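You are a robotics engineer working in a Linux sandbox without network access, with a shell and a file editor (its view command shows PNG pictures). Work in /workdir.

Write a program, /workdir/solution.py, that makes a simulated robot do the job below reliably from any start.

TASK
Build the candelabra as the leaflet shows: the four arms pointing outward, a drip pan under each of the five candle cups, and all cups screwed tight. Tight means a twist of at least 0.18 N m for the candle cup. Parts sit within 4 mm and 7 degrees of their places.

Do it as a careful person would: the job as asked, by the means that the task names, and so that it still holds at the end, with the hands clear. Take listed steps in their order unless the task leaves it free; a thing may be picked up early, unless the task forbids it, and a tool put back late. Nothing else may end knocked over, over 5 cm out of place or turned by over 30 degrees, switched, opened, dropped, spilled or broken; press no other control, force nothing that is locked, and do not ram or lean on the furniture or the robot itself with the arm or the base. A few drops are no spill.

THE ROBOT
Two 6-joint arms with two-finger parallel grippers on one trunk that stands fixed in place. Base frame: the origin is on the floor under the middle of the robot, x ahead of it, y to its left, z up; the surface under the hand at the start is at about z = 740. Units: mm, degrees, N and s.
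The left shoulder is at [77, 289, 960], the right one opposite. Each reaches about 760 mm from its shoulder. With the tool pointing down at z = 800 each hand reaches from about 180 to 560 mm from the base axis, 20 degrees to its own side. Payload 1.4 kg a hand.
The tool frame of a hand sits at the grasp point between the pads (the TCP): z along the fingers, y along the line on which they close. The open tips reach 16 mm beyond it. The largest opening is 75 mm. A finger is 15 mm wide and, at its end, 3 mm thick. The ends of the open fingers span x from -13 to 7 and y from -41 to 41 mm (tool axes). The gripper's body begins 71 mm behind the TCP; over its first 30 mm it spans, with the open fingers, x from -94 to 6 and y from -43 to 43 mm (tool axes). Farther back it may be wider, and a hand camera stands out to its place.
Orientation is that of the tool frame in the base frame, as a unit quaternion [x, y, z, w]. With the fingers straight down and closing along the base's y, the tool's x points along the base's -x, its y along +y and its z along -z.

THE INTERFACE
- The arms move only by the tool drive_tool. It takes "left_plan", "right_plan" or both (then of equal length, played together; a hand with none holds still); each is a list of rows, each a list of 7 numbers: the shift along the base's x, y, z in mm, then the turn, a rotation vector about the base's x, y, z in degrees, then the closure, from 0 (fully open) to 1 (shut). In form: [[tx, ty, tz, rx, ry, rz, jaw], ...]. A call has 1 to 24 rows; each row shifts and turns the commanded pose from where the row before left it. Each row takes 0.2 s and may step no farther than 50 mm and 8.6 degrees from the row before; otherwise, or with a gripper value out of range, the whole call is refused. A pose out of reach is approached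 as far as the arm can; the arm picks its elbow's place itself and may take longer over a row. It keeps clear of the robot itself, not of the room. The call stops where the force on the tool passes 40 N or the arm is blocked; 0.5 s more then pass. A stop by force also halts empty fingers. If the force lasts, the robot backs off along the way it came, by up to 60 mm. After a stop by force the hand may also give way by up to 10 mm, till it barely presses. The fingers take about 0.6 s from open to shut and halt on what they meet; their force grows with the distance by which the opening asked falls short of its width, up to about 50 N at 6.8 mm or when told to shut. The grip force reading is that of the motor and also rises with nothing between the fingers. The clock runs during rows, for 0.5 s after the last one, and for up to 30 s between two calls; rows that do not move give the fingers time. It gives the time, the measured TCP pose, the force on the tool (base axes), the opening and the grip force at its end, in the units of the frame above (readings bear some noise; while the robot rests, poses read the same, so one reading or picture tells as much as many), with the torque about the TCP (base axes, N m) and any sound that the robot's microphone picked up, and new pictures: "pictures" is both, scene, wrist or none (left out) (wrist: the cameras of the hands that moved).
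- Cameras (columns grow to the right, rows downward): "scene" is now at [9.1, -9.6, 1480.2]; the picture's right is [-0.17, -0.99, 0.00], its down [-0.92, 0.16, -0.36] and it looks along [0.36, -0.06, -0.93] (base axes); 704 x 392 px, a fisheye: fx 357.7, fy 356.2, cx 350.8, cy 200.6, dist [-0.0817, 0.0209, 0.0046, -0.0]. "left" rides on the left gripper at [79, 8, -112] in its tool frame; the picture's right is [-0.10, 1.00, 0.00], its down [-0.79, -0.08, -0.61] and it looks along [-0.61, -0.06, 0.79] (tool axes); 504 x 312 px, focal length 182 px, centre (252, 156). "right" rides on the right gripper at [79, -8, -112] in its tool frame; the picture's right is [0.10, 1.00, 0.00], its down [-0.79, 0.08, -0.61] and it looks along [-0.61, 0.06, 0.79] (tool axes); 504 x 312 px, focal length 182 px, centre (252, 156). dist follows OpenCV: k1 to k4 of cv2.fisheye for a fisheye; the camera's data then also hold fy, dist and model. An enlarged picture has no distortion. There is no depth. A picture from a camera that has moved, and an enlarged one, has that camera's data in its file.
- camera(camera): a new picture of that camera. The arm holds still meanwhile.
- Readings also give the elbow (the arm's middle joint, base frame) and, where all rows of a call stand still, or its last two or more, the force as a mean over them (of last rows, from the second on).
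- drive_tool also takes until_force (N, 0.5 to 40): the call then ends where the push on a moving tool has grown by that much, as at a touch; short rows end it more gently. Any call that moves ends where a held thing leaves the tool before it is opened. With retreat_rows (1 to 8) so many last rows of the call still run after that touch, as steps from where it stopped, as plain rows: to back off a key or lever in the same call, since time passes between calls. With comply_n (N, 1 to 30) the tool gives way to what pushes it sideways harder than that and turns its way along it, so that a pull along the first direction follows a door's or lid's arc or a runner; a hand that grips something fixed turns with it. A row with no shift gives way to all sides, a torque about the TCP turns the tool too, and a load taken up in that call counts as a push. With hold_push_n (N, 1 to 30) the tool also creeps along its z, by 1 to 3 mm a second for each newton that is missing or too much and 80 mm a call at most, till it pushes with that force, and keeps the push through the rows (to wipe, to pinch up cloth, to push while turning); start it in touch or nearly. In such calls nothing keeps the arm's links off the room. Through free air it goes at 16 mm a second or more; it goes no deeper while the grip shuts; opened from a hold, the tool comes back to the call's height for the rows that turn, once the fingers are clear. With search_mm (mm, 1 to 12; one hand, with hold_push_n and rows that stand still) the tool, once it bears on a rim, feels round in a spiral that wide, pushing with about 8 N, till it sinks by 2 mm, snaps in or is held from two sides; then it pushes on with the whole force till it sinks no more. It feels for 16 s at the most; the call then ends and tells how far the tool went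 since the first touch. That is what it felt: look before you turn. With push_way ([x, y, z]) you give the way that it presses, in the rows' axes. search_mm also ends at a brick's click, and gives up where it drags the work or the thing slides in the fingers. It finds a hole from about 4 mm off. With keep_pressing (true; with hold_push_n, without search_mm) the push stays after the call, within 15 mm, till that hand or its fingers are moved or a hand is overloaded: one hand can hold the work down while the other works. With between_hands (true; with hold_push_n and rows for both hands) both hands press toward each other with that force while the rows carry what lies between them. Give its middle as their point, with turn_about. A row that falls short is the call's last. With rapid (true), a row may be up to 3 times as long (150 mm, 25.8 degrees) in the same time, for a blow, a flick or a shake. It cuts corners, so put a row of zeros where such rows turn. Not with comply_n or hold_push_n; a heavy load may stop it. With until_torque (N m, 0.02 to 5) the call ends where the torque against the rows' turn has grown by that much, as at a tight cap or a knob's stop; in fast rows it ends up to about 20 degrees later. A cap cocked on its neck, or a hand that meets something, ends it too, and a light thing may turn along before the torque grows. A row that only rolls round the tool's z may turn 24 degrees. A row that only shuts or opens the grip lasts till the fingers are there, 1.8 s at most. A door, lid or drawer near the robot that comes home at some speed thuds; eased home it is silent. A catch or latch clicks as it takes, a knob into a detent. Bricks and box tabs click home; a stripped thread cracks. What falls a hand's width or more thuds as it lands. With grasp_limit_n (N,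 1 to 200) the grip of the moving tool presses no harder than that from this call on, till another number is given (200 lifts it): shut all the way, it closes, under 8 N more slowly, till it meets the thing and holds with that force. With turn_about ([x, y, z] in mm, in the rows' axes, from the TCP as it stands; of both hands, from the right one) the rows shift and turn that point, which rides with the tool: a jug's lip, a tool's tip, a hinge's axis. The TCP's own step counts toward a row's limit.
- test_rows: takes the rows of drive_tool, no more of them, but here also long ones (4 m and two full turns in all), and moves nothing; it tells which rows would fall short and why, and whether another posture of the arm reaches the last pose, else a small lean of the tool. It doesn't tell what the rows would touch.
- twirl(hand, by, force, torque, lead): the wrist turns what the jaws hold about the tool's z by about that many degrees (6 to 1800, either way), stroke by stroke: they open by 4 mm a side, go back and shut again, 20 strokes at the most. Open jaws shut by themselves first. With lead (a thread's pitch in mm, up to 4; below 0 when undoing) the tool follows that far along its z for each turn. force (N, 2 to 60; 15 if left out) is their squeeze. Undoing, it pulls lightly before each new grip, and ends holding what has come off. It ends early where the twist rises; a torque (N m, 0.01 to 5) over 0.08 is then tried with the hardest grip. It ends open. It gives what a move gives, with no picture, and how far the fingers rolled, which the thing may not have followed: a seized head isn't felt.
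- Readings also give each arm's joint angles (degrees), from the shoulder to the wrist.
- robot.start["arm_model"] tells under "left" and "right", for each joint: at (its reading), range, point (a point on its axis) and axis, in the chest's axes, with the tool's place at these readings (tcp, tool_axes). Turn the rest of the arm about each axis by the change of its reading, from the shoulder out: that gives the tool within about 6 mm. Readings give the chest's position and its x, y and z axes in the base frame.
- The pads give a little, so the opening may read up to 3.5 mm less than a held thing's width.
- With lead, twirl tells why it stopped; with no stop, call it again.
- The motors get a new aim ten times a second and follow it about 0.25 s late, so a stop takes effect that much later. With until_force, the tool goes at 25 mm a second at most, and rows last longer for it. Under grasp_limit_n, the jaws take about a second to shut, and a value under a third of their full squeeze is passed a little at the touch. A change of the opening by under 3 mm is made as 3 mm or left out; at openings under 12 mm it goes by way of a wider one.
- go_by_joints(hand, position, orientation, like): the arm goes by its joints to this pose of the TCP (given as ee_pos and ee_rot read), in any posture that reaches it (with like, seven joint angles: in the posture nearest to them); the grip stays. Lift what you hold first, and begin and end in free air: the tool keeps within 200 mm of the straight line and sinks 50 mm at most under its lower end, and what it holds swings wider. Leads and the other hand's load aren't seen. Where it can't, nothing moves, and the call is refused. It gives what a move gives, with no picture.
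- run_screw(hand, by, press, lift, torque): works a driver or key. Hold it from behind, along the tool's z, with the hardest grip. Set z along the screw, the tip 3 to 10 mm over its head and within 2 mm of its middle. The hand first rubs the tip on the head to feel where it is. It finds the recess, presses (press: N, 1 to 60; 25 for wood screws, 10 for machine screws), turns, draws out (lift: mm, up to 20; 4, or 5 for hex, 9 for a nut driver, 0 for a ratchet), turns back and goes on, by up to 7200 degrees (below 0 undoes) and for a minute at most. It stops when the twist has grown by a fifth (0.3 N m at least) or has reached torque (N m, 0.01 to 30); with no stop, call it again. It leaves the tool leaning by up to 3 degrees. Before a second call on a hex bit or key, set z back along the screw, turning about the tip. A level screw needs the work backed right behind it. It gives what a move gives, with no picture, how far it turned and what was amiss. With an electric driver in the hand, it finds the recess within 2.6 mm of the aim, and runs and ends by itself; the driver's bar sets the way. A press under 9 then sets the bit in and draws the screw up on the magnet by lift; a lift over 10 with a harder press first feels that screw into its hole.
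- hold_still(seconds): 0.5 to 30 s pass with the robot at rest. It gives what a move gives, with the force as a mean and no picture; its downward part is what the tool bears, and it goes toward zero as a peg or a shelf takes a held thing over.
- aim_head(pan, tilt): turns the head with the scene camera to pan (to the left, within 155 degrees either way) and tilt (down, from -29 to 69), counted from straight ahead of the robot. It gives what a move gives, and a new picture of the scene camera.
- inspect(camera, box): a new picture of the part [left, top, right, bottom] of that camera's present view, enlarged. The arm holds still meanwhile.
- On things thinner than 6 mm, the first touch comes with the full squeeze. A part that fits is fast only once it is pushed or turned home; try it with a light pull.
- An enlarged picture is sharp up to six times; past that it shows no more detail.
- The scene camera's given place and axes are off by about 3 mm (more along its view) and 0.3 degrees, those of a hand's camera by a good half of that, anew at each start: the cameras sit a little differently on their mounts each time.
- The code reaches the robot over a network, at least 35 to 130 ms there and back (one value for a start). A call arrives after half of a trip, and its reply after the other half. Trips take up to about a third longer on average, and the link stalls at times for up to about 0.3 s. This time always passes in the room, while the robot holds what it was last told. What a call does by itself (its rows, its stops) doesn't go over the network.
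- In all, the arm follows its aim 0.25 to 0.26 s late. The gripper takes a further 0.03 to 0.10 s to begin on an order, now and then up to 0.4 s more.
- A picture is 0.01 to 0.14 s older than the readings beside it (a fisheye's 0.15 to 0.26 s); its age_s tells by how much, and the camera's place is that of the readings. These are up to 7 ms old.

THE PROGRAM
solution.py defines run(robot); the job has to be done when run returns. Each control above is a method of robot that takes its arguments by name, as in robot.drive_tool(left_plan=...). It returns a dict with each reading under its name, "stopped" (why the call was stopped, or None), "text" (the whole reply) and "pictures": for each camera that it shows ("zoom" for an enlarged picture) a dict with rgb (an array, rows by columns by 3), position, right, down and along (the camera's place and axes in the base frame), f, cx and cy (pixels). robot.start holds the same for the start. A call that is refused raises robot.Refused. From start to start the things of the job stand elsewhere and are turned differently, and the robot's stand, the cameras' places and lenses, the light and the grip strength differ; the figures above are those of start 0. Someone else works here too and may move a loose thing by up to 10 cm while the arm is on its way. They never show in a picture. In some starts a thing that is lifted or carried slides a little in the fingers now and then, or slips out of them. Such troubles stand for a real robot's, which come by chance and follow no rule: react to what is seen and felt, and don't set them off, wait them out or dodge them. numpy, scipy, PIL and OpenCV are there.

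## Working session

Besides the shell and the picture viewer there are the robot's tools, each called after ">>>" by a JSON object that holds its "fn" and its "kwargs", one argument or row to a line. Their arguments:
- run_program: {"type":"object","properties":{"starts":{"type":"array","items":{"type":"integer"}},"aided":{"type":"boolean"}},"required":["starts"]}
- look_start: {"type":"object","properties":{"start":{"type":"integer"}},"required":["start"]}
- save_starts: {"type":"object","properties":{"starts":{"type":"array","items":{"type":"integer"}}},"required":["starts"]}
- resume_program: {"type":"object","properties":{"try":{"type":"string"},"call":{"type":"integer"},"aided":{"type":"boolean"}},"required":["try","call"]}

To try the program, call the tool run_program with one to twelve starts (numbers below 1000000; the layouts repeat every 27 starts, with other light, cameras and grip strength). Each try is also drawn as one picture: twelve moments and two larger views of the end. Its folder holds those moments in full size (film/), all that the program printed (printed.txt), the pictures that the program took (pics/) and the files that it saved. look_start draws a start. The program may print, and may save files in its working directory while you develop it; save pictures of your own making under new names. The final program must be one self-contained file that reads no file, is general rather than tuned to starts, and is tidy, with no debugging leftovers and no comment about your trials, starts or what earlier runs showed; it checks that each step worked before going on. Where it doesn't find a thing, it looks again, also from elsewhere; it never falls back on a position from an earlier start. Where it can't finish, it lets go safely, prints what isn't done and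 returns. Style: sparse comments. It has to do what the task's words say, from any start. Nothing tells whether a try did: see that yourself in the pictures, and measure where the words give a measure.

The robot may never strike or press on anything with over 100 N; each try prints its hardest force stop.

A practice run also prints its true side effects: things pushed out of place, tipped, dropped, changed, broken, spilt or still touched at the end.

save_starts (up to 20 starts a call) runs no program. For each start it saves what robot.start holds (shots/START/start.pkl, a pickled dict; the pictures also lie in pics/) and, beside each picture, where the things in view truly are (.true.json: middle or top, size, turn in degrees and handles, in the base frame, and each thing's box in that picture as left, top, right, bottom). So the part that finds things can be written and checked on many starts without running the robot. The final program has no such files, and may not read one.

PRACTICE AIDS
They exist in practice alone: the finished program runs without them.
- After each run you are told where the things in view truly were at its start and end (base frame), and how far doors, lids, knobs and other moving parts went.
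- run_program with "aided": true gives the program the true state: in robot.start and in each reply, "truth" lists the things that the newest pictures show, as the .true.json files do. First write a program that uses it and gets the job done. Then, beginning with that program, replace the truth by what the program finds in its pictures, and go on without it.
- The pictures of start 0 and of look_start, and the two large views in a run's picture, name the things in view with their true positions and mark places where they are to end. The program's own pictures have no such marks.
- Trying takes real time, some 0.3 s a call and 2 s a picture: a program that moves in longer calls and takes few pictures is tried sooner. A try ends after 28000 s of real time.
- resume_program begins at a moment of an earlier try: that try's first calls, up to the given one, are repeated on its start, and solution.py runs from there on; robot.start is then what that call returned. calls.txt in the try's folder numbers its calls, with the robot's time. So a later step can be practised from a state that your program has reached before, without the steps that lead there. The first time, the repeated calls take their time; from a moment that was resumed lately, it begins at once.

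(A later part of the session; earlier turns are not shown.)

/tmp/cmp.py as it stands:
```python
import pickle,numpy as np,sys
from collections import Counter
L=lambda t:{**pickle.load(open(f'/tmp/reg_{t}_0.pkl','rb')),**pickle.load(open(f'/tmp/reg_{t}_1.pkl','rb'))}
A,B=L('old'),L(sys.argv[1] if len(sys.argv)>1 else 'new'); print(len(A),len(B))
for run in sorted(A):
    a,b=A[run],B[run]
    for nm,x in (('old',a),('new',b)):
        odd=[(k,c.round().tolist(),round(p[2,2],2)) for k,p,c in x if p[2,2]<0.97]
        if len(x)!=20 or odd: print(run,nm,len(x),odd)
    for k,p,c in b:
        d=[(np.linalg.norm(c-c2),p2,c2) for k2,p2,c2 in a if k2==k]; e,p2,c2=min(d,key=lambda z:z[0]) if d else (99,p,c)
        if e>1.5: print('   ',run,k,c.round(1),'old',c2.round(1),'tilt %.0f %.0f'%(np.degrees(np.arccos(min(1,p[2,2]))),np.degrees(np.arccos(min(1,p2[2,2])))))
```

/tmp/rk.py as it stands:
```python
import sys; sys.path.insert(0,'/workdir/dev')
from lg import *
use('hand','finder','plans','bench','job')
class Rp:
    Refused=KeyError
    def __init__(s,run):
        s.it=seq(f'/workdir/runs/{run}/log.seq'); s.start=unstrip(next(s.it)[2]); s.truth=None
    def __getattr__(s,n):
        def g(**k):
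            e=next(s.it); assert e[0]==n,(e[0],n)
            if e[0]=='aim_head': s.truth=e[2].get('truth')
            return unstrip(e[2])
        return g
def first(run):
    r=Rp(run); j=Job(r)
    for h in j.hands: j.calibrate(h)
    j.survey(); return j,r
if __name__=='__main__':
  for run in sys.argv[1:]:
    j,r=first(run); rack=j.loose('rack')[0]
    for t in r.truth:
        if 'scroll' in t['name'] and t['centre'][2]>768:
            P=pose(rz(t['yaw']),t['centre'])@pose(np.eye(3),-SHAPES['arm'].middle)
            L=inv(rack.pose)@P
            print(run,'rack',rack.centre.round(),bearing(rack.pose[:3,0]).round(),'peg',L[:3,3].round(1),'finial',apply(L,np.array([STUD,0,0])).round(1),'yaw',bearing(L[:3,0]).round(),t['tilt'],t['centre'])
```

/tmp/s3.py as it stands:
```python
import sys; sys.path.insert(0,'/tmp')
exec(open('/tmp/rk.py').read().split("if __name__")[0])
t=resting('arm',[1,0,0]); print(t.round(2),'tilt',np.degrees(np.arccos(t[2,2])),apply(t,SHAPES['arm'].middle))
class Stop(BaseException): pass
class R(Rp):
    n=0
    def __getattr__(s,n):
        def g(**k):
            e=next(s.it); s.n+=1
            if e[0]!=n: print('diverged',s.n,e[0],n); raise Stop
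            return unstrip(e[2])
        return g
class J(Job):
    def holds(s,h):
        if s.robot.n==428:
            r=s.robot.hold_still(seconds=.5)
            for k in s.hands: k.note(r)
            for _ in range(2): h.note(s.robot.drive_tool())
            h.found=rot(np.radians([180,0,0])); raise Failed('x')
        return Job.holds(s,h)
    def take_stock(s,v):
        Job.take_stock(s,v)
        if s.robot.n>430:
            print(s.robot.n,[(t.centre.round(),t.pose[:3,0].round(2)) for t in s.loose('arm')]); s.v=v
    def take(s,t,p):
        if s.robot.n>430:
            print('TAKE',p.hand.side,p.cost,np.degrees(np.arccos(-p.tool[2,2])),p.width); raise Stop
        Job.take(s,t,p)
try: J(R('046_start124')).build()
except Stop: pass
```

```bash
cd /workdir/dev; sed -i 's/^for run in sorted(A):/for run in sorted(set(A)\&set(B)):/' /tmp/cmp.py; python3 /tmp/cmp.py new2 | cut -c1-120; sed 's/^try: J(R/ODD[:]=[w for w in ODD if not (w[0]=="arm" and w[1][2,0]<-0.9)]\ntry: J(R/' /tmp/s3.py > /tmp/s4.py; python3 /tmp/s4.py 2>&1 | tail -6
python3 - <<'E'
import cv2,numpy as np
ims=[]
for n in range(125,136):
    im=cv2.imread(f'/workdir/runs/041_start{n}/film.png')[620:980,0:640]
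    import glob
    f=sorted(glob.glob(f'/workdir/runs/041_start{n}/film/*.png'))[-1]; im=cv2.imread(f)
    c=cv2.resize(im[110:290,215:425],None,fx=1.9,fy=1.9,interpolation=cv2.INTER_CUBIC); cv2.putText(c,str(n),(5,20),0,0.7,(0,255,255),2); ims.append(c)
ims.append(ims[0]*0)
cv2.imwrite('/tmp/m.png',np.vstack([np.hstack(ims[i:i+4]) for i in (0,4,8)]))
E
wc -c /workdir/runs/041_*/printed.txt
```

```text
91 92
020_start9 old 20 [('arm', [326.0, 234.0, 747.0], np.float64(0.02))]
020_start9 new 20 [('arm', [326.0, 234.0, 747.0], np.float64(0.02))]
021_start13 old 20 [('arm', [449.0, 119.0, 764.0], np.float64(-0.0))]
    021_start13 arm [404.  337.7 766. ] old [369.4 267.3 766. ] tilt 0 0
022_start36 old 20 [('arm', [318.0, 232.0, 746.0], np.float64(0.03))]
022_start36 new 20 [('arm', [318.0, 232.0, 746.0], np.float64(0.03))]
026_start63 old 20 [('arm', [319.0, 240.0, 747.0], np.float64(0.01))]
026_start63 new 20 [('arm', [319.0, 240.0, 747.0], np.float64(0.01))]
027_start90 old 20 [('arm', [318.0, 234.0, 746.0], np.float64(0.03))]
027_start90 new 20 [('arm', [318.0, 234.0, 746.0], np.float64(0.03))]
028_start117 old 19 [('arm', [324.0, 237.0, 746.0], np.float64(0.02))]
028_start117 new 20 [('arm', [324.0, 237.0, 746.0], np.float64(0.02))]
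    028_start117 cup [605.9 -46.7 756.5] old [532.4 -64.4 756.5] tilt 0 0
    028_start96 arm [510.3 211.9 773.6] old [508.  210.9 777. ] tilt 1 0
040_start52 old 20 [('pan', [430.0, 91.0, 764.0], np.float64(-1.0))]
    040_start52 pan [439.3  10.  746.3] old [430.2  91.1 764.4] tilt 0 180
  File "world.py", line 108, in enlarge
    picture = self.robot.inspect(camera=self.name, box=np.round(np.r_[low, high]).astype(int).tolist())["pictures"]["zoom"]
              ~~~~~~~~~~~~~~~~~~^^^^^^^^^^^^^^^^^^^^^^^^^^^^^^^^^^^^^^^^^^^^^^^^^^^^^^^^^^^^^^^^^^^^^^^
  File "/tmp/s4.py", line 9, in g
    e=next(s.it); s.n+=1
StopIteration
136 /workdir/runs/041_start124/printed.txt
  0 /workdir/runs/041_start125/printed.txt
  0 /workdir/runs/041_start126/printed.txt
  0 /workdir/runs/041_start127/printed.txt
  0 /workdir/runs/041_start128/printed.txt
  0 /workdir/runs/041_start129/printed.txt
  0 /workdir/runs/041_start130/printed.txt
  0 /workdir/runs/041_start131/printed.txt
  0 /workdir/runs/041_start132/printed.txt
  0 /workdir/runs/041_start133/printed.txt
  0 /workdir/runs/041_start134/printed.txt
  0 /workdir/runs/041_start135/printed.txt
136 total
```

View /tmp/m.png

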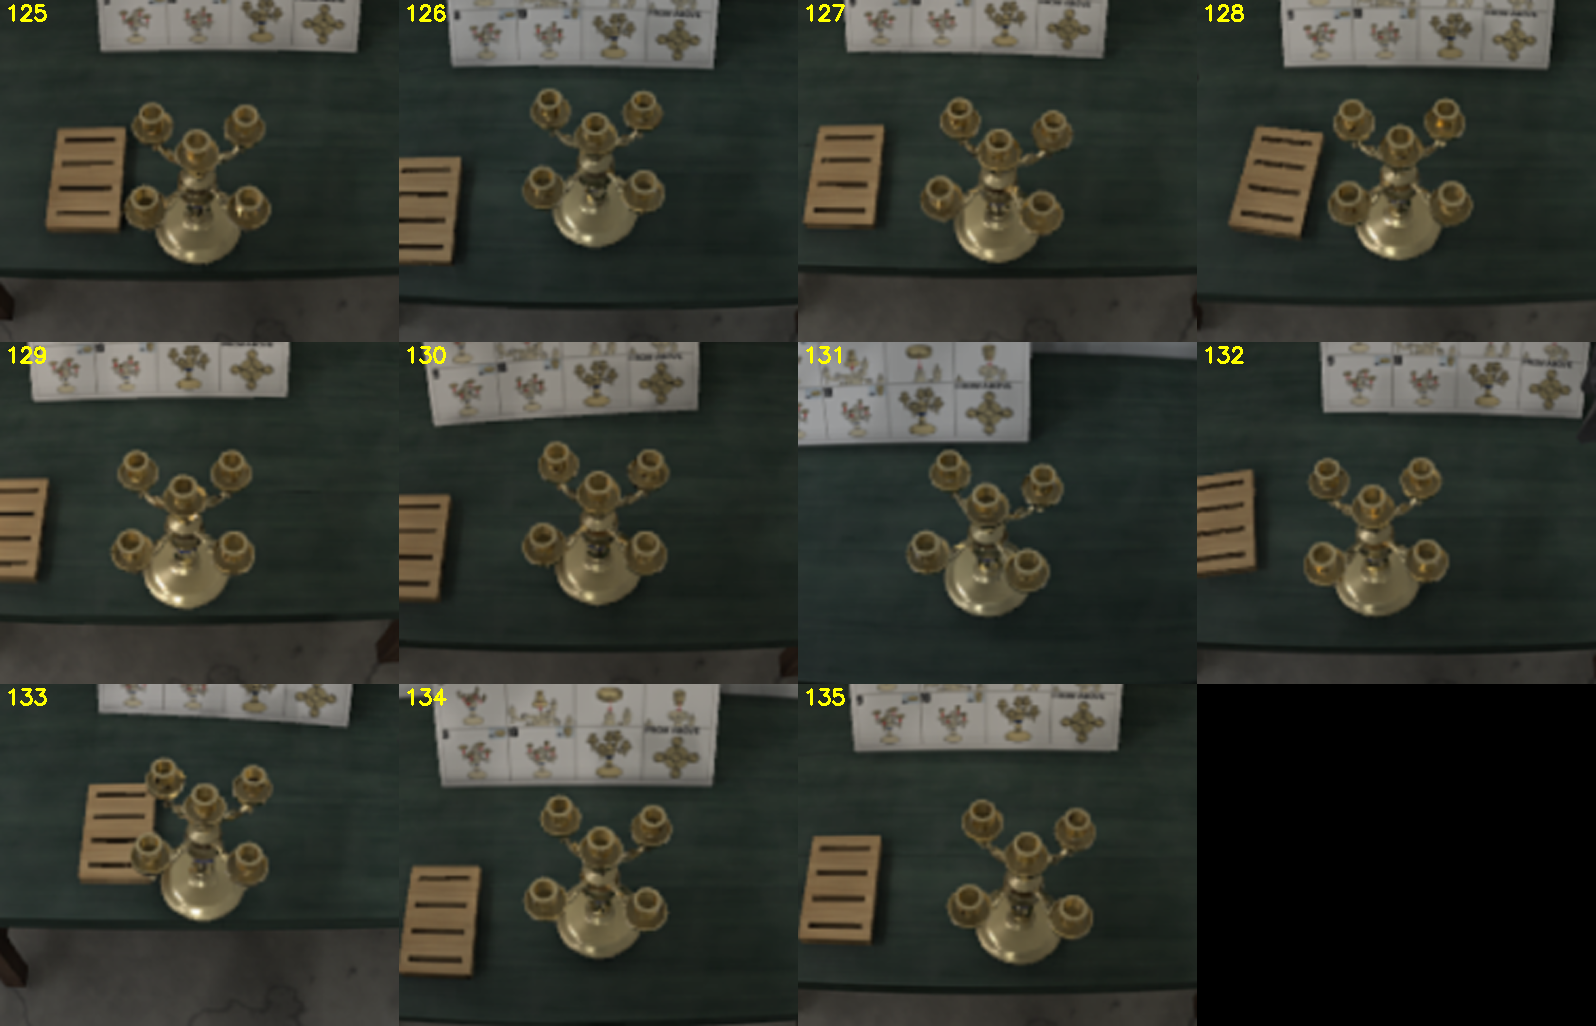

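```bash
cd /workdir/dev; ./mk.sh; cp ../solution.py clean_c.py; md5sum clean_c.py ../solution.py; mkdir -p old31; cp head.py kin.py shapes.py vision.py parts.py world.py hand.py finder.py plans.py bench.py job.py old31/; grep -c "REPLAY\|truth\|pickle" ../solution.py; grep -n "^ *#" ../solution.py
```

```text
af458c4b2375cea99de6dbb3bae68a6b  clean_c.py
af458c4b2375cea99de6dbb3bae68a6b  ../solution.py
0
425:# Sections of a finger in tool axes: z, front x, back x, inner and outer y from the pad.
596:# With less bend in its elbow than this, an arm sways for a while after a move.
843:            # A push bends the arm aside, so each step steers back to the line.
1064:# Where the pads take a part: x and z on it, how far the tips go past that, its width, the line they close on, and a cost.
1078:# A goal's ways are rows of poses that a part passes through, each beginning with its last.
1212:            # A part on the rod may slide the last of its way; a cup gets its first turn.
1216:                # The hub's sockets lie best on the diagonals.
1224:# Where an idle hand may watch from: bearing, distance and height from the site, and how far it points past it.
1308:            # Errors of the shape and of the edges do not average out, least of all in depth.
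1507:        # An arm that stands across a slot jams in it unless it is lifted near its peg.
1666:# How much room the building needs round the foot's axis while a part of each kind is still to be fetched.
2041:            # What slips out right over its seat may have landed on it.
2126:        # The twist on an outer cup would swing its arm round, so the hand braces against that.
```

>>> {"fn": "run_program", "kwargs": {
  "starts": [151,136,137,138,139,140,141,142,143,144,145,146]
}}

```text
start 151: the program ran to its end; ended at 1344 s after 1070 calls; force stops 0; side effects: none; picture: runs/048_start151/film.png
truly, at the start (base frame, mm): candelabra foot middle [551.0, 33.0, 830.0], turned 157.0 degrees; chased stem middle [436.0, 372.0, 762.0], turned 14.0 degrees; blue bead middle [411.0, 62.0, 749.0], turned 20.0 degrees; arm hub middle [293.0, 376.0, 753.0], turned -10.0 degrees; flanged neck middle [518.0, 356.0, 758.0], turned -105.0 degrees; scrolled arm middle [608.0, 345.0, 766.0], turned 148.0 degrees; drip pan middle [328.0, 53.0, 746.0], turned 38.0 degrees; scrolled arm middle [418.0, 118.0, 766.0], turned -168.0 degrees; drip pan middle [432.0, -11.0, 746.0], turned 18.0 degrees; scrolled arm middle [474.0, 473.0, 766.0], turned -70.0 degrees; drip pan middle [434.0, -102.0, 746.0], turned 54.0 degrees; scrolled arm middle [572.0, 498.0, 766.0], turned 52.0 degrees; drip pan middle [359.0, -349.0, 746.0], turned 54.0 degrees; drip pan middle [533.0, -191.0, 746.0], turned -16.0 degrees; candle cup middle [385.0, -242.0, 756.0], turned -82.0 degrees; candle cup middle [306.0, -99.0, 756.0], turned 8.0 degrees
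truly, at the end (base frame, mm): candelabra foot middle [382.0, 13.0, 830.0], turned 162.0 degrees; chased stem middle [383.0, 13.0, 796.0], turned -54.0 degrees; blue bead middle [382.0, 12.0, 828.0], turned 24.0 degrees; arm hub middle [383.0, 12.0, 850.0], turned -137.0 degrees; flanged neck middle [383.0, 12.0, 889.0], turned -152.0 degrees; scrolled arm middle [351.0, 48.0, 865.0], turned 132.0 degrees; drip pan middle [441.0, 61.0, 885.0], turned 77.0 degrees; scrolled arm middle [348.0, -21.0, 865.0], turned -137.0 degrees; drip pan middle [332.0, 69.0, 886.0], turned 18.0 degrees; scrolled arm middle [415.0, -23.0, 865.0], turned -49.0 degrees; drip pan middle [433.0, -45.0, 885.0], turned 64.0 degrees; scrolled arm middle [419.0, 44.0, 865.0], turned 39.0 degrees; drip pan middle [327.0, -41.0, 885.0], turned 105.0 degrees; drip pan middle [383.0, 13.0, 913.0], turned 18.0 degrees; candle cup middle [434.0, -45.0, 900.0], turned -85.0 degrees; candle cup middle [382.0, 13.0, 928.0], turned -118.0 degrees

start 136: the program ran to its end; ended at 1428 s after 1083 calls; force stops 0; side effects: none; picture: runs/048_start136/film.png
truly, at the start (base frame, mm): candelabra foot middle [505.0, 25.0, 830.0], turned 0.0 degrees; chased stem middle [538.0, 130.0, 762.0], turned -108.0 degrees; blue bead middle [552.0, 376.0, 749.0], turned 165.0 degrees; arm hub middle [521.0, 294.0, 753.0], turned 102.0 degrees; flanged neck middle [354.0, 375.0, 758.0], turned -109.0 degrees; scrolled arm middle [490.0, 148.0, 766.0], turned 89.0 degrees; drip pan middle [481.0, -149.0, 746.0], turned 165.0 degrees; scrolled arm middle [442.0, 294.0, 766.0], turned -34.0 degrees; drip pan middle [299.0, -115.0, 746.0], turned -30.0 degrees; scrolled arm middle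 [623.0, 329.0, 766.0], turned -46.0 degrees; drip pan middle [359.0, -222.0, 746.0], turned 16.0 degrees; scrolled arm middle [249.0, 269.0, 766.0], turned 97.0 degrees; drip pan middle [389.0, -51.0, 746.0], turned -154.0 degrees; drip pan middle [296.0, 31.0, 746.0], turned -96.0 degrees; candle cup middle [292.0, -307.0, 756.0], turned 89.0 degrees; candle cup middle [516.0, -310.0, 756.0], turned -90.0 degrees
truly, at the end (base frame, mm): candelabra foot middle [369.0, 18.0, 830.0], turned 0.0 degrees; chased stem middle [369.0, 18.0, 796.0], turned -139.0 degrees; blue bead middle [369.0, 19.0, 828.0], turned 100.0 degrees; arm hub middle [369.0, 18.0, 850.0], turned 34.0 degrees; flanged neck middle [369.0, 18.0, 889.0], turned 162.0 degrees; scrolled arm middle [344.0, 58.0, 865.0], turned 122.0 degrees; drip pan middle [369.0, 17.0, 913.0], turned 176.0 degrees; scrolled arm middle [329.0, -7.0, 865.0], turned -149.0 degrees; drip pan middle [436.0, 56.0, 885.0], turned -70.0 degrees; scrolled arm middle [395.0, -23.0, 865.0], turned -58.0 degrees; drip pan middle [304.0, -23.0, 885.0], turned 44.0 degrees; scrolled arm middle [411.0, 42.0, 865.0], turned 29.0 degrees; drip pan middle [410.0, -47.0, 886.0], turned -143.0 degrees; drip pan middle [329.0, 83.0, 886.0], turned -136.0 degrees; candle cup middle [304.0, -22.0, 900.0], turned 143.0 degrees; candle cup middle [369.0, 18.0, 928.0], turned 136.0 degrees

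start 137: the program ran to its end; ended at 1365 s after 1089 calls; force stops 0; side effects: none; picture: runs/048_start137/film.png
truly, at the start (base frame, mm): candelabra foot middle [477.0, 168.0, 830.0], turned -102.0 degrees; chased stem middle [273.0, 504.0, 762.0], turned 178.0 degrees; blue bead middle [435.0, 481.0, 749.0], turned -46.0 degrees; arm hub middle [596.0, 473.0, 753.0], turned -68.0 degrees; flanged neck middle [531.0, 339.0, 758.0], turned 140.0 degrees; scrolled arm middle [329.0, 600.0, 766.0], turned -152.0 degrees; drip pan middle [228.0, 250.0, 746.0], turned 56.0 degrees; scrolled arm middle [277.0, 450.0, 766.0], turned 173.0 degrees; scrolled arm middle [372.0, 195.0, 766.0], turned -99.0 degrees; drip pan middle [264.0, 13.0, 746.0], turned -169.0 degrees; scrolled arm middle [306.0, 101.0, 766.0], turned 165.0 degrees; drip pan middle [512.0, -185.0, 746.0], turned -129.0 degrees; drip pan middle [386.0, 1.0, 746.0], turned -103.0 degrees; candle cup middle [495.0, -23.0, 756.0], turned -50.0 degrees; candle cup middle [348.0, 274.0, 756.0], turned -9.0 degrees; candle cup middle [430.0, -115.0, 756.0], turned 53.0 degrees
truly, at the end (base frame, mm): candelabra foot middle [376.0, 13.0, 830.0], turned -100.0 degrees; chased stem middle [376.0, 13.0, 796.0], turned 147.0 degrees; blue bead middle [376.0, 13.0, 828.0], turned -122.0 degrees; arm hub middle [376.0, 12.0, 850.0], turned -146.0 degrees; flanged neck middle [376.0, 12.0, 889.0], turned 82.0 degrees; scrolled arm middle [417.0, 38.0, 865.0], turned 31.0 degrees; drip pan middle [442.0, 53.0, 885.0], turned -3.0 degrees; scrolled arm middle [351.0, 53.0, 865.0], turned 121.0 degrees; drip pan middle [416.0, -53.0, 886.0], turned 78.0 degrees; scrolled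 arm middle [402.0, -28.0, 865.0], turned -58.0 degrees; drip pan middle [375.0, 12.0, 913.0], turned 156.0 degrees; scrolled arm middle [335.0, -13.0, 865.0], turned -149.0 degrees; drip pan middle [310.0, -27.0, 885.0], turned -104.0 degrees; drip pan middle [337.0, 78.0, 885.0], turned -115.0 degrees; candle cup middle [417.0, -53.0, 901.0], turned -73.0 degrees; candle cup middle [376.0, 13.0, 928.0], turned 156.0 degrees

start 138: the program ran to its end; ended at 1594 s after 1211 calls; force stops 0; side effects: none; picture: runs/048_start138/film.png
truly, at the start (base frame, mm): candelabra foot middle [481.0, 72.0, 830.0], turned -94.0 degrees; chased stem middle [473.0, 435.0, 762.0], turned 102.0 degrees; blue bead middle [393.0, 366.0, 749.0], turned 43.0 degrees; arm hub middle [659.0, 371.0, 753.0], turned -22.0 degrees; flanged neck middle [525.0, 194.0, 758.0], turned -108.0 degrees; scrolled arm middle [524.0, 283.0, 766.0], turned -165.0 degrees; drip pan middle [351.0, 5.0, 746.0], turned -121.0 degrees; scrolled arm middle [331.0, 262.0, 772.0], turned 90.0 degrees; drip pan middle [280.0, -178.0, 746.0], turned -4.0 degrees; scrolled arm middle [298.0, 135.0, 766.0], turned 167.0 degrees; drip pan middle [367.0, -113.0, 746.0], turned 178.0 degrees; scrolled arm middle [438.0, 233.0, 766.0], turned -92.0 degrees; drip pan middle [460.0, -34.0, 746.0], turned -170.0 degrees; drip pan middle [381.0, -209.0, 746.0], turned 94.0 degrees; candle cup middle [258.0, -247.0, 756.0], turned 80.0 degrees; candle cup middle [525.0, -149.0, 756.0], turned -65.0 degrees
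truly, at the end (base frame, mm): candelabra foot middle [361.0, 25.0, 830.0], turned -96.0 degrees; chased stem middle [361.0, 25.0, 796.0], turned 127.0 degrees; blue bead middle [361.0, 25.0, 828.0], turned 4.0 degrees; arm hub middle [361.0, 25.0, 850.0], turned -51.0 degrees; flanged neck middle [362.0, 25.0, 889.0], turned -150.0 degrees; scrolled arm middle [324.0, -6.0, 865.0], turned -141.0 degrees; drip pan middle [360.0, 26.0, 913.0], turned -122.0 degrees; scrolled arm middle [332.0, 63.0, 865.0], turned 127.0 degrees; drip pan middle [315.0, 87.0, 885.0], turned 23.0 degrees; scrolled arm middle [399.0, 54.0, 865.0], turned 37.0 degrees; drip pan middle [301.0, -24.0, 885.0], turned -162.0 degrees; scrolled arm middle [390.0, -13.0, 865.0], turned -53.0 degrees; drip pan middle [422.0, 71.0, 886.0], turned -168.0 degrees; drip pan middle [407.0, -37.0, 885.0], turned 132.0 degrees; candle cup middle [422.0, 71.0, 901.0], turned 93.0 degrees; candle cup middle [301.0, -24.0, 900.0], turned -69.0 degrees

start 139: the program ran to its end; ended at 1364 s after 1099 calls; force stops 0; side effects: none; picture: runs/048_start139/film.png
truly, at the start (base frame, mm): candelabra foot middle [460.0, -115.0, 830.0], turned -105.0 degrees; chased stem middle [584.0, 302.0, 762.0], turned -124.0 degrees; blue bead middle [521.0, 257.0, 749.0], turned 40.0 degrees; arm hub middle [536.0, 185.0, 753.0], turned 33.0 degrees; flanged neck middle [263.0, -31.0, 758.0], turned -15.0 degrees; scrolled arm middle [252.0, -188.0, 766.0], turned -58.0 degrees; drip pan middle [391.0, 14.0, 746.0], turned 167.0 degrees; scrolled arm middle [440.0, 227.0, 766.0], turned -95.0 degrees; drip pan middle [268.0, -505.0, 746.0], turned 174.0 degrees; scrolled arm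 middle [369.0, 237.0, 766.0], turned 89.0 degrees; drip pan middle [287.0, -372.0, 746.0], turned 35.0 degrees; scrolled arm middle [443.0, 315.0, 766.0], turned -138.0 degrees; drip pan middle [328.0, -113.0, 746.0], turned 154.0 degrees; drip pan middle [587.0, -421.0, 746.0], turned -135.0 degrees; candle cup middle [331.0, -183.0, 756.0], turned 132.0 degrees; candle cup middle [535.0, -343.0, 756.0], turned -32.0 degrees
truly, at the end (base frame, mm): candelabra foot middle [368.0, -26.0, 830.0], turned -110.0 degrees; chased stem middle [369.0, -25.0, 796.0], turned -137.0 degrees; blue bead middle [369.0, -25.0, 828.0], turned 13.0 degrees; arm hub middle [369.0, -25.0, 850.0], turned -48.0 degrees; flanged neck middle [368.0, -26.0, 889.0], turned -68.0 degrees; scrolled arm middle [332.0, -56.0, 865.0], turned -141.0 degrees; drip pan middle [320.0, 34.0, 885.0], turned 149.0 degrees; scrolled arm middle [399.0, -62.0, 865.0], turned -51.0 degrees; drip pan middle [310.0, -74.0, 886.0], turned -87.0 degrees; scrolled arm middle [338.0, 11.0, 865.0], turned 130.0 degrees; drip pan middle [427.0, 24.0, 885.0], turned 125.0 degrees; scrolled arm middle [406.0, 5.0, 865.0], turned 39.0 degrees; drip pan middle [369.0, -26.0, 913.0], turned 144.0 degrees; drip pan middle [417.0, -84.0, 885.0], turned -97.0 degrees; candle cup middle [320.0, 34.0, 900.0], turned 137.0 degrees; candle cup middle [417.0, -85.0, 900.0], turned -32.0 degrees

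start 140: the program ran to its end; ended at 1652 s after 1483 calls; force stops 0; side effects: none; picture: runs/048_start140/film.png
truly, at the start (base frame, mm): candelabra foot middle [428.0, 187.0, 830.0], turned -106.0 degrees; chased stem middle [436.0, 650.0, 762.0], turned -94.0 degrees; blue bead middle [486.0, 409.0, 749.0], turned 54.0 degrees; arm hub middle [536.0, 548.0, 753.0], turned 145.0 degrees; flanged neck middle [310.0, 626.0, 758.0], turned -110.0 degrees; scrolled arm middle [256.0, 146.0, 766.0], turned -143.0 degrees; drip pan middle [471.0, 308.0, 746.0], turned 63.0 degrees; scrolled arm middle [286.0, 311.0, 766.0], turned 141.0 degrees; drip pan middle [468.0, -122.0, 746.0], turned 17.0 degrees; scrolled arm middle [381.0, 556.0, 766.0], turned 129.0 degrees; drip pan middle [224.0, -105.0, 746.0], turned 174.0 degrees; scrolled arm middle [361.0, 321.0, 766.0], turned 62.0 degrees; drip pan middle [379.0, -204.0, 746.0], turned 134.0 degrees; drip pan middle [448.0, -45.0, 746.0], turned -7.0 degrees; candle cup middle [413.0, 42.0, 756.0], turned 171.0 degrees; candle cup middle [314.0, -115.0, 756.0], turned 16.0 degrees
truly, at the end (base frame, mm): candelabra foot middle [372.0, 35.0, 830.0], turned -107.0 degrees; chased stem middle [371.0, 35.0, 796.0], turned 172.0 degrees; blue bead middle [372.0, 36.0, 828.0], turned -4.0 degrees; arm hub middle [372.0, 35.0, 850.0], turned 40.0 degrees; flanged neck middle [372.0, 34.0, 889.0], turned 140.0 degrees; scrolled arm middle [402.0, -3.0, 865.0], turned -52.0 degrees; drip pan middle [372.0, 34.0, 913.0], turned 11.0 degrees; scrolled arm middle [335.0, 5.0, 865.0], turned -142.0 degrees; drip pan middle [312.0, -13.0, 885.0], turned 34.0 degrees; scrolled arm middle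 [343.0, 72.0, 865.0], turned 128.0 degrees; drip pan middle [326.0, 95.0, 885.0], turned -169.0 degrees; scrolled arm middle [409.0, 65.0, 865.0], turned 40.0 degrees; drip pan middle [419.0, -25.0, 886.0], turned 147.0 degrees; drip pan middle [432.0, 83.0, 886.0], turned 45.0 degrees; candle cup middle [420.0, -26.0, 901.0], turned 150.0 degrees; candle cup middle [372.0, 35.0, 928.0], turned -136.0 degrees
Not done: no cup was found. Still to be fitted: 1 cup.

start 141: the program ran to its end; ended at 1466 s after 1109 calls; force stops 0; side effects: none; picture: runs/048_start141/film.png
truly, at the start (base frame, mm): candelabra foot middle [501.0, 74.0, 830.0], turned -172.0 degrees; chased stem middle [235.0, 243.0, 762.0], turned -24.0 degrees; blue bead middle [461.0, -41.0, 749.0], turned 163.0 degrees; arm hub middle [604.0, 462.0, 753.0], turned 8.0 degrees; flanged neck middle [458.0, 466.0, 758.0], turned 3.0 degrees; scrolled arm middle [353.0, 170.0, 766.0], turned -16.0 degrees; drip pan middle [280.0, 2.0, 746.0], turned 104.0 degrees; scrolled arm middle [273.0, 145.0, 766.0], turned -109.0 degrees; drip pan middle [307.0, -184.0, 746.0], turned 111.0 degrees; scrolled arm middle [492.0, 207.0, 766.0], turned -124.0 degrees; drip pan middle [345.0, -78.0, 746.0], turned -126.0 degrees; scrolled arm middle [528.0, -78.0, 766.0], turned -73.0 degrees; drip pan middle [482.0, -202.0, 746.0], turned -81.0 degrees; drip pan middle [386.0, 102.0, 746.0], turned -66.0 degrees; candle cup middle [287.0, -269.0, 756.0], turned 129.0 degrees; candle cup middle [433.0, -384.0, 756.0], turned 133.0 degrees
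truly, at the end (base frame, mm): candelabra foot middle [366.0, 10.0, 830.0], turned -174.0 degrees; chased stem middle [366.0, 10.0, 796.0], turned -55.0 degrees; blue bead middle [366.0, 10.0, 828.0], turned -177.0 degrees; arm hub middle [366.0, 10.0, 850.0], turned -51.0 degrees; flanged neck middle [366.0, 10.0, 889.0], turned -78.0 degrees; scrolled arm middle [404.0, 39.0, 865.0], turned 36.0 degrees; drip pan middle [365.0, 11.0, 913.0], turned 103.0 degrees; scrolled arm middle [396.0, -27.0, 865.0], turned -51.0 degrees; drip pan middle [306.0, -36.0, 886.0], turned 127.0 degrees; scrolled arm middle [337.0, 48.0, 865.0], turned 127.0 degrees; drip pan middle [415.0, -50.0, 885.0], turned -129.0 degrees; scrolled arm middle [328.0, -19.0, 865.0], turned -143.0 degrees; drip pan middle [320.0, 71.0, 885.0], turned -14.0 degrees; drip pan middle [428.0, 56.0, 886.0], turned -70.0 degrees; candle cup middle [305.0, -36.0, 901.0], turned 114.0 degrees; candle cup middle [319.0, 72.0, 900.0], turned 176.0 degrees

start 142: the program ran to its end; ended at 1315 s after 1069 calls; force stops 0; side effects: none; picture: runs/048_start142/film.png
truly, at the start (base frame, mm): candelabra foot middle [645.0, -52.0, 830.0], turned 81.0 degrees; chased stem middle [509.0, -71.0, 762.0], turned -92.0 degrees; blue bead middle [653.0, 293.0, 749.0], turned -14.0 degrees; arm hub middle [626.0, 199.0, 753.0], turned 11.0 degrees; flanged neck middle [583.0, 281.0, 758.0], turned -154.0 degrees; drip pan middle [670.0, -188.0, 746.0], turned -134.0 degrees; scrolled arm middle [465.0, 251.0, 766.0], turned 15.0 degrees; drip pan middle [500.0, -340.0, 746.0], turned -102.0 degrees; scrolled arm middle [484.0, -211.0, 766.0], turned -37.0 degrees; drip pan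 middle [439.0, -64.0, 746.0], turned 71.0 degrees; scrolled arm middle [462.0, -144.0, 766.0], turned 7.0 degrees; drip pan middle [404.0, -283.0, 746.0], turned -4.0 degrees; drip pan middle [568.0, -551.0, 746.0], turned 35.0 degrees; candle cup middle [590.0, -396.0, 756.0], turned 134.0 degrees; candle cup middle [579.0, -224.0, 756.0], turned 11.0 degrees; candle cup middle [424.0, -467.0, 756.0], turned 47.0 degrees
truly, at the end (base frame, mm): candelabra foot middle [444.0, -16.0, 830.0], turned 79.0 degrees; chased stem middle [444.0, -16.0, 796.0], turned -96.0 degrees; blue bead middle [444.0, -16.0, 828.0], turned -49.0 degrees; arm hub middle [444.0, -16.0, 850.0], turned -45.0 degrees; flanged neck middle [443.0, -17.0, 889.0], turned 161.0 degrees; scrolled arm middle [478.0, 17.0, 865.0], turned 43.0 degrees; drip pan middle [500.0, 37.0, 886.0], turned -101.0 degrees; scrolled arm middle [410.0, -50.0, 865.0], turned -135.0 degrees; drip pan middle [444.0, -17.0, 913.0], turned -68.0 degrees; scrolled arm middle [410.0, 18.0, 865.0], turned 134.0 degrees; drip pan middle [391.0, 39.0, 885.0], turned 73.0 degrees; scrolled arm middle [477.0, -51.0, 864.0], turned -47.0 degrees; drip pan middle [390.0, -70.0, 885.0], turned 21.0 degrees; drip pan middle [496.0, -73.0, 885.0], turned 89.0 degrees; candle cup middle [497.0, -73.0, 900.0], turned 144.0 degrees; candle cup middle [499.0, 36.0, 901.0], turned 36.0 degrees

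start 143: the program ran to its end; ended at 1456 s after 1143 calls; force stops 0; side effects: none; picture: runs/048_start143/film.png
truly, at the start (base frame, mm): candelabra foot middle [541.0, 99.0, 830.0], turned 3.0 degrees; chased stem middle [646.0, -81.0, 762.0], turned -162.0 degrees; blue bead middle [402.0, 6.0, 749.0], turned 118.0 degrees; arm hub middle [472.0, 461.0, 753.0], turned 81.0 degrees; flanged neck middle [644.0, 334.0, 758.0], turned -121.0 degrees; scrolled arm middle [639.0, 168.0, 766.0], turned 77.0 degrees; drip pan middle [386.0, -80.0, 746.0], turned -89.0 degrees; scrolled arm middle [524.0, -5.0, 766.0], turned 30.0 degrees; drip pan middle [361.0, -253.0, 746.0], turned -14.0 degrees; scrolled arm middle [343.0, 271.0, 766.0], turned -115.0 degrees; drip pan middle [457.0, -158.0, 746.0], turned -75.0 degrees; scrolled arm middle [555.0, 357.0, 766.0], turned 22.0 degrees; drip pan middle [389.0, 106.0, 746.0], turned 179.0 degrees; drip pan middle [593.0, -277.0, 746.0], turned 40.0 degrees; candle cup middle [523.0, -245.0, 756.0], turned -116.0 degrees; candle cup middle [456.0, -264.0, 756.0], turned 116.0 degrees
truly, at the end (base frame, mm): candelabra foot middle [384.0, 27.0, 830.0], turned 6.0 degrees; chased stem middle [385.0, 27.0, 796.0], turned -134.0 degrees; blue bead middle [385.0, 27.0, 828.0], turned 121.0 degrees; arm hub middle [385.0, 28.0, 850.0], turned 30.0 degrees; flanged neck middle [385.0, 28.0, 889.0], turned -174.0 degrees; scrolled arm middle [362.0, 70.0, 865.0], turned 117.0 degrees; drip pan middle [421.0, -39.0, 886.0], turned -98.0 degrees; scrolled arm middle [427.0, 50.0, 865.0], turned 26.0 degrees; drip pan middle [385.0, 27.0, 913.0], turned 14.0 degrees; scrolled arm middle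 [343.0, 4.0, 865.0], turned -151.0 degrees; drip pan middle [350.0, 96.0, 885.0], turned -28.0 degrees; scrolled arm middle [408.0, -14.0, 865.0], turned -62.0 degrees; drip pan middle [453.0, 63.0, 885.0], turned 156.0 degrees; drip pan middle [318.0, -9.0, 885.0], turned 68.0 degrees; candle cup middle [421.0, -40.0, 901.0], turned -120.0 degrees; candle cup middle [317.0, -9.0, 900.0], turned 118.0 degrees

start 144: the program ran to its end; ended at 1381 s after 1058 calls; force stops 0; side effects: none; picture: runs/048_start144/film.png
truly, at the start (base frame, mm): candelabra foot middle [489.0, 32.0, 830.0], turned 0.0 degrees; chased stem middle [315.0, 191.0, 762.0], turned 34.0 degrees; blue bead middle [580.0, 184.0, 749.0], turned 8.0 degrees; arm hub middle [672.0, 452.0, 753.0], turned -170.0 degrees; flanged neck middle [582.0, 370.0, 758.0], turned 60.0 degrees; scrolled arm middle [500.0, 432.0, 766.0], turned 138.0 degrees; drip pan middle [593.0, 72.0, 746.0], turned 167.0 degrees; scrolled arm middle [491.0, 521.0, 766.0], turned 132.0 degrees; drip pan middle [470.0, -249.0, 746.0], turned -13.0 degrees; scrolled arm middle [323.0, 234.0, 747.0], turned 169.0 degrees; drip pan middle [325.0, 61.0, 746.0], turned 13.0 degrees; scrolled arm middle [438.0, 347.0, 773.0], turned -36.0 degrees; drip pan middle [453.0, 182.0, 746.0], turned 149.0 degrees; drip pan middle [570.0, -149.0, 746.0], turned 129.0 degrees; candle cup middle [328.0, -129.0, 756.0], turned -79.0 degrees; candle cup middle [389.0, 170.0, 756.0], turned -6.0 degrees
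truly, at the end (base frame, mm): candelabra foot middle [370.0, 24.0, 830.0], turned -3.0 degrees; chased stem middle [370.0, 24.0, 796.0], turned -15.0 degrees; blue bead middle [370.0, 25.0, 828.0], turned -32.0 degrees; arm hub middle [370.0, 24.0, 850.0], turned 134.0 degrees; flanged neck middle [370.0, 25.0, 889.0], turned 15.0 degrees; scrolled arm middle [338.0, 59.0, 865.0], turned 132.0 degrees; drip pan middle [426.0, 78.0, 886.0], turned 151.0 degrees; scrolled arm middle [403.0, -11.0, 865.0], turned -48.0 degrees; drip pan middle [423.0, -32.0, 885.0], turned 18.0 degrees; scrolled arm middle [405.0, 58.0, 865.0], turned 44.0 degrees; drip pan middle [370.0, 24.0, 913.0], turned 9.0 degrees; scrolled arm middle [335.0, -8.0, 865.0], turned -138.0 degrees; drip pan middle [319.0, 81.0, 885.0], turned 131.0 degrees; drip pan middle [314.0, -28.0, 886.0], turned 160.0 degrees; candle cup middle [370.0, 24.0, 928.0], turned -167.0 degrees; candle cup middle [426.0, 78.0, 900.0], turned -49.0 degrees

start 145: the program ran to its end; ended at 1393 s after 1092 calls; force stops 0; side effects: none; picture: runs/048_start145/film.png
truly, at the start (base frame, mm): candelabra foot middle [546.0, -128.0, 830.0], turned 133.0 degrees; chased stem middle [633.0, 166.0, 762.0], turned 134.0 degrees; blue bead middle [367.0, 339.0, 749.0], turned 135.0 degrees; arm hub middle [737.0, 297.0, 753.0], turned -34.0 degrees; flanged neck middle [535.0, 0.0, 758.0], turned 77.0 degrees; scrolled arm middle [563.0, 175.0, 766.0], turned -102.0 degrees; drip pan middle [450.0, 45.0, 746.0], turned 91.0 degrees; scrolled arm middle [411.0, 110.0, 766.0], turned -11.0 degrees; drip pan middle [439.0, -397.0, 746.0], turned -67.0 degrees; scrolled arm middle [356.0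, 250.0, 766.0], turned -92.0 degrees; drip pan middle [512.0, -259.0, 746.0], turned -57.0 degrees; scrolled arm middle [608.0, 386.0, 766.0], turned 141.0 degrees; drip pan middle [386.0, -153.0, 746.0], turned -172.0 degrees; drip pan middle [565.0, -385.0, 746.0], turned 22.0 degrees; candle cup middle [371.0, 32.0, 756.0], turned 154.0 degrees; candle cup middle [626.0, 52.0, 756.0], turned -95.0 degrees
truly, at the end (base frame, mm): candelabra foot middle [376.0, -6.0, 830.0], turned 128.0 degrees; chased stem middle [376.0, -6.0, 796.0], turned 97.0 degrees; blue bead middle [377.0, -6.0, 828.0], turned 70.0 degrees; arm hub middle [376.0, -6.0, 850.0], turned -56.0 degrees; flanged neck middle [377.0, -6.0, 889.0], turned 79.0 degrees; scrolled arm middle [401.0, -47.0, 865.0], turned -60.0 degrees; drip pan middle [377.0, -6.0, 913.0], turned 63.0 degrees; scrolled arm middle [417.0, 19.0, 865.0], turned 32.0 degrees; drip pan middle [416.0, -72.0, 885.0], turned -27.0 degrees; scrolled arm middle [336.0, -32.0, 865.0], turned -148.0 degrees; drip pan middle [336.0, 59.0, 885.0], turned -19.0 degrees; scrolled arm middle [351.0, 34.0, 865.0], turned 122.0 degrees; drip pan middle [312.0, -47.0, 886.0], turned -132.0 degrees; drip pan middle [441.0, 34.0, 885.0], turned 65.0 degrees; candle cup middle [336.0, 59.0, 900.0], turned 112.0 degrees; candle cup middle [416.0, -73.0, 900.0], turned -151.0 degrees

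start 146: the program ran to its end; ended at 1391 s after 1082 calls; force stops 0; side effects: none; picture: runs/048_start146/film.png
truly, at the start (base frame, mm): candelabra foot middle [504.0, -165.0, 830.0], turned 2.0 degrees; chased stem middle [648.0, -85.0, 762.0], turned 1.0 degrees; blue bead middle [392.0, 200.0, 749.0], turned -174.0 degrees; arm hub middle [736.0, 178.0, 753.0], turned 54.0 degrees; flanged neck middle [547.0, 289.0, 758.0], turned 112.0 degrees; scrolled arm middle [364.0, -173.0, 766.0], turned -126.0 degrees; drip pan middle [601.0, -341.0, 746.0], turned 3.0 degrees; scrolled arm middle [591.0, -14.0, 766.0], turned 137.0 degrees; drip pan middle [438.0, -348.0, 746.0], turned 5.0 degrees; scrolled arm middle [480.0, 177.0, 766.0], turned -94.0 degrees; drip pan middle [590.0, -491.0, 746.0], turned -97.0 degrees; scrolled arm middle [493.0, -46.0, 766.0], turned -150.0 degrees; drip pan middle [413.0, -471.0, 746.0], turned -7.0 degrees; drip pan middle [489.0, -420.0, 746.0], turned 19.0 degrees; candle cup middle [343.0, -328.0, 756.0], turned -125.0 degrees; candle cup middle [573.0, -278.0, 756.0], turned 64.0 degrees
truly, at the end (base frame, mm): candelabra foot middle [376.0, -72.0, 830.0], turned -3.0 degrees; chased stem middle [376.0, -72.0, 796.0], turned 22.0 degrees; blue bead middle [376.0, -72.0, 828.0], turned 164.0 degrees; arm hub middle [376.0, -72.0, 850.0], turned 44.0 degrees; flanged neck middle [376.0, -72.0, 889.0], turned 67.0 degrees; scrolled arm middle [341.0, -105.0, 864.0], turned -137.0 degrees; drip pan middle [434.0, -20.0, 885.0], turned 35.0 degrees; scrolled arm middle [412.0, -39.0, 865.0], turned 42.0 degrees; drip pan middle [376.0, -72.0, 913.0], turned 52.0 degrees; scrolled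 arm middle [409.0, -107.0, 865.0], turned -48.0 degrees; drip pan middle [324.0, -17.0, 885.0], turned -33.0 degrees; scrolled arm middle [343.0, -37.0, 865.0], turned 134.0 degrees; drip pan middle [428.0, -128.0, 886.0], turned 45.0 degrees; drip pan middle [319.0, -125.0, 884.0], turned 63.0 degrees; candle cup middle [319.0, -124.0, 899.0], turned -119.0 degrees; candle cup middle [376.0, -72.0, 928.0], turned -4.0 degrees
```

View /workdir/runs/048_start140/film.png

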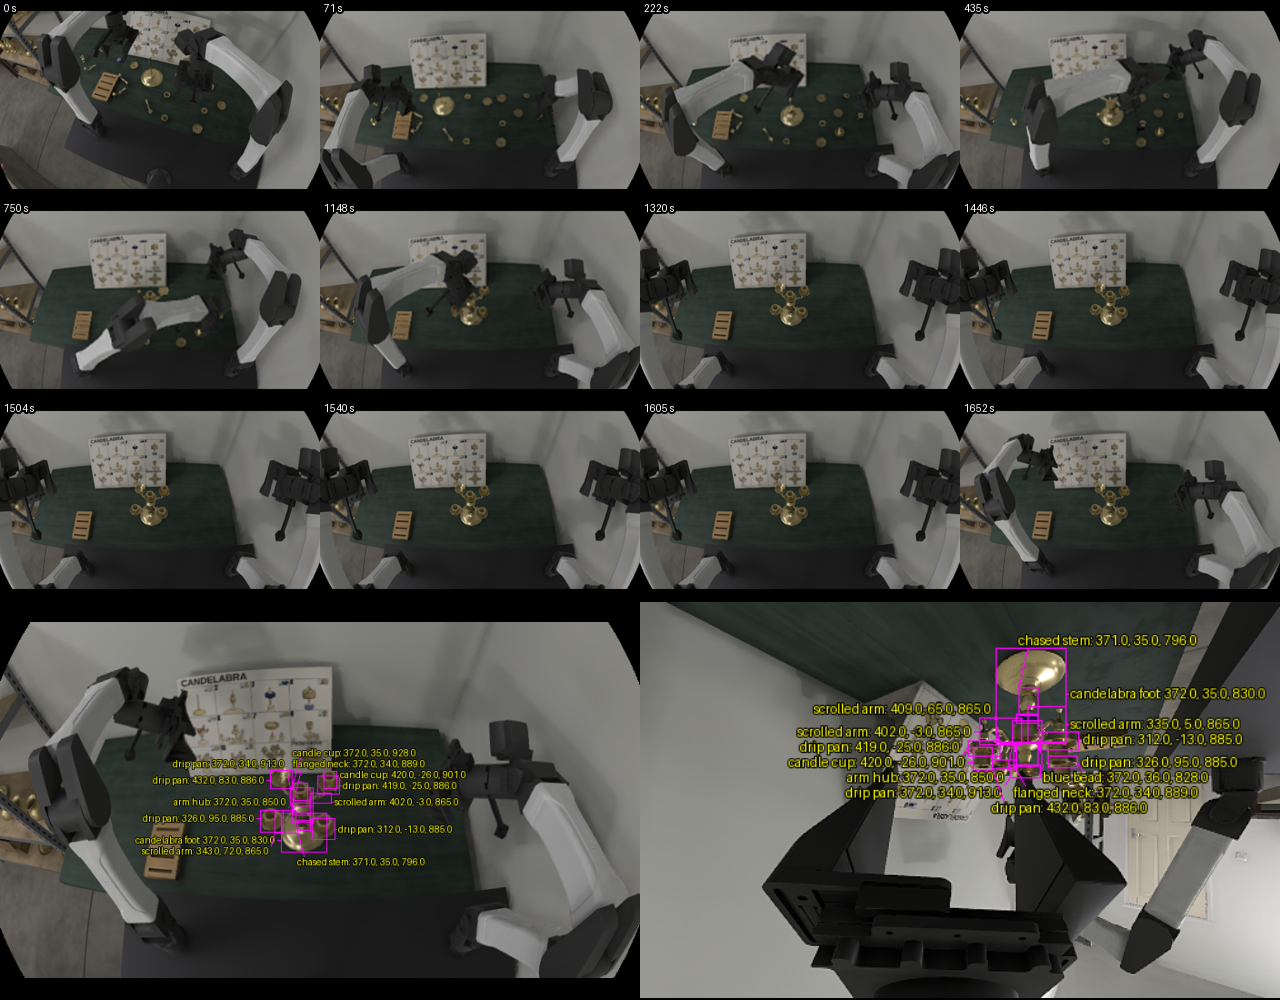

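```bash
cd /workdir/runs; grep -n aim_head 048_start140/calls.txt | head -20; ls 048_start140/pics | grep scene | head -20; ls 048_start140/film; python3 - <<'E'
import cv2,numpy as np,glob
ims=[]
for n in [151,*range(136,147)]:
    f=sorted(glob.glob(f'/workdir/runs/048_start{n}/film/*.png'))[-1]; im=cv2.imread(f)
    c=cv2.resize(im[110:290,215:425],None,fx=1.9,fy=1.9,interpolation=cv2.INTER_CUBIC); cv2.putText(c,str(n),(5,20),0,0.7,(0,255,255),2); ims.append(c)
cv2.imwrite('/tmp/m.png',np.vstack([np.hstack(ims[i:i+4]) for i in (0,4,8)]))
E
for n in 151 136 137 138 139 140 141 142 143 144 145 146; do echo $n surveys $(grep -c aim_head 048_start$n/calls.txt); done
```

```text
5:5 8.9 s aim_head
88:88 109.7 s aim_head
1027:1027 1256.6 s aim_head
1054:1054 1283.8 s aim_head
1063:1063 1288.3 s aim_head
1090:1090 1315.9 s aim_head
1099:1099 1320.2 s aim_head
1126:1126 1347.0 s aim_head
1135:1135 1351.2 s aim_head
1162:1162 1378.7 s aim_head
1171:1171 1382.9 s aim_head
1198:1198 1409.6 s aim_head
1207:1207 1413.9 s aim_head
1234:1234 1441.5 s aim_head
1243:1243 1445.7 s aim_head
1270:1270 1472.5 s aim_head
1279:1279 1476.6 s aim_head
1306:1306 1503.6 s aim_head
1315:1315 1508.1 s aim_head
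1342:1342 1535.3 s aim_head
000_scene.json
000_scene.png
006_scene.json
006_scene.png
103_scene.json
103_scene.png
1084_scene.json
1084_scene.png
1111_scene.json
1111_scene.png
1120_scene.json
1120_scene.png
1147_scene.json
1147_scene.png
1156_scene.json
1156_scene.png
1183_scene.json
1183_scene.png
1192_scene.json
1192_scene.png
00_0s.png
01_71s.png
02_222s.png
03_435s.png
04_750s.png
05_1148s.png
06_1320s.png
07_1446s.png
08_1504s.png
09_1540s.png
10_1605s.png
11_1652s.png
151 surveys 1
136 surveys 3
137 surveys 2
138 surveys 4
139 surveys 1
140 surveys 27
141 surveys 1
142 surveys 1
143 surveys 2
144 surveys 2
145 surveys 2
146 surveys 1
```

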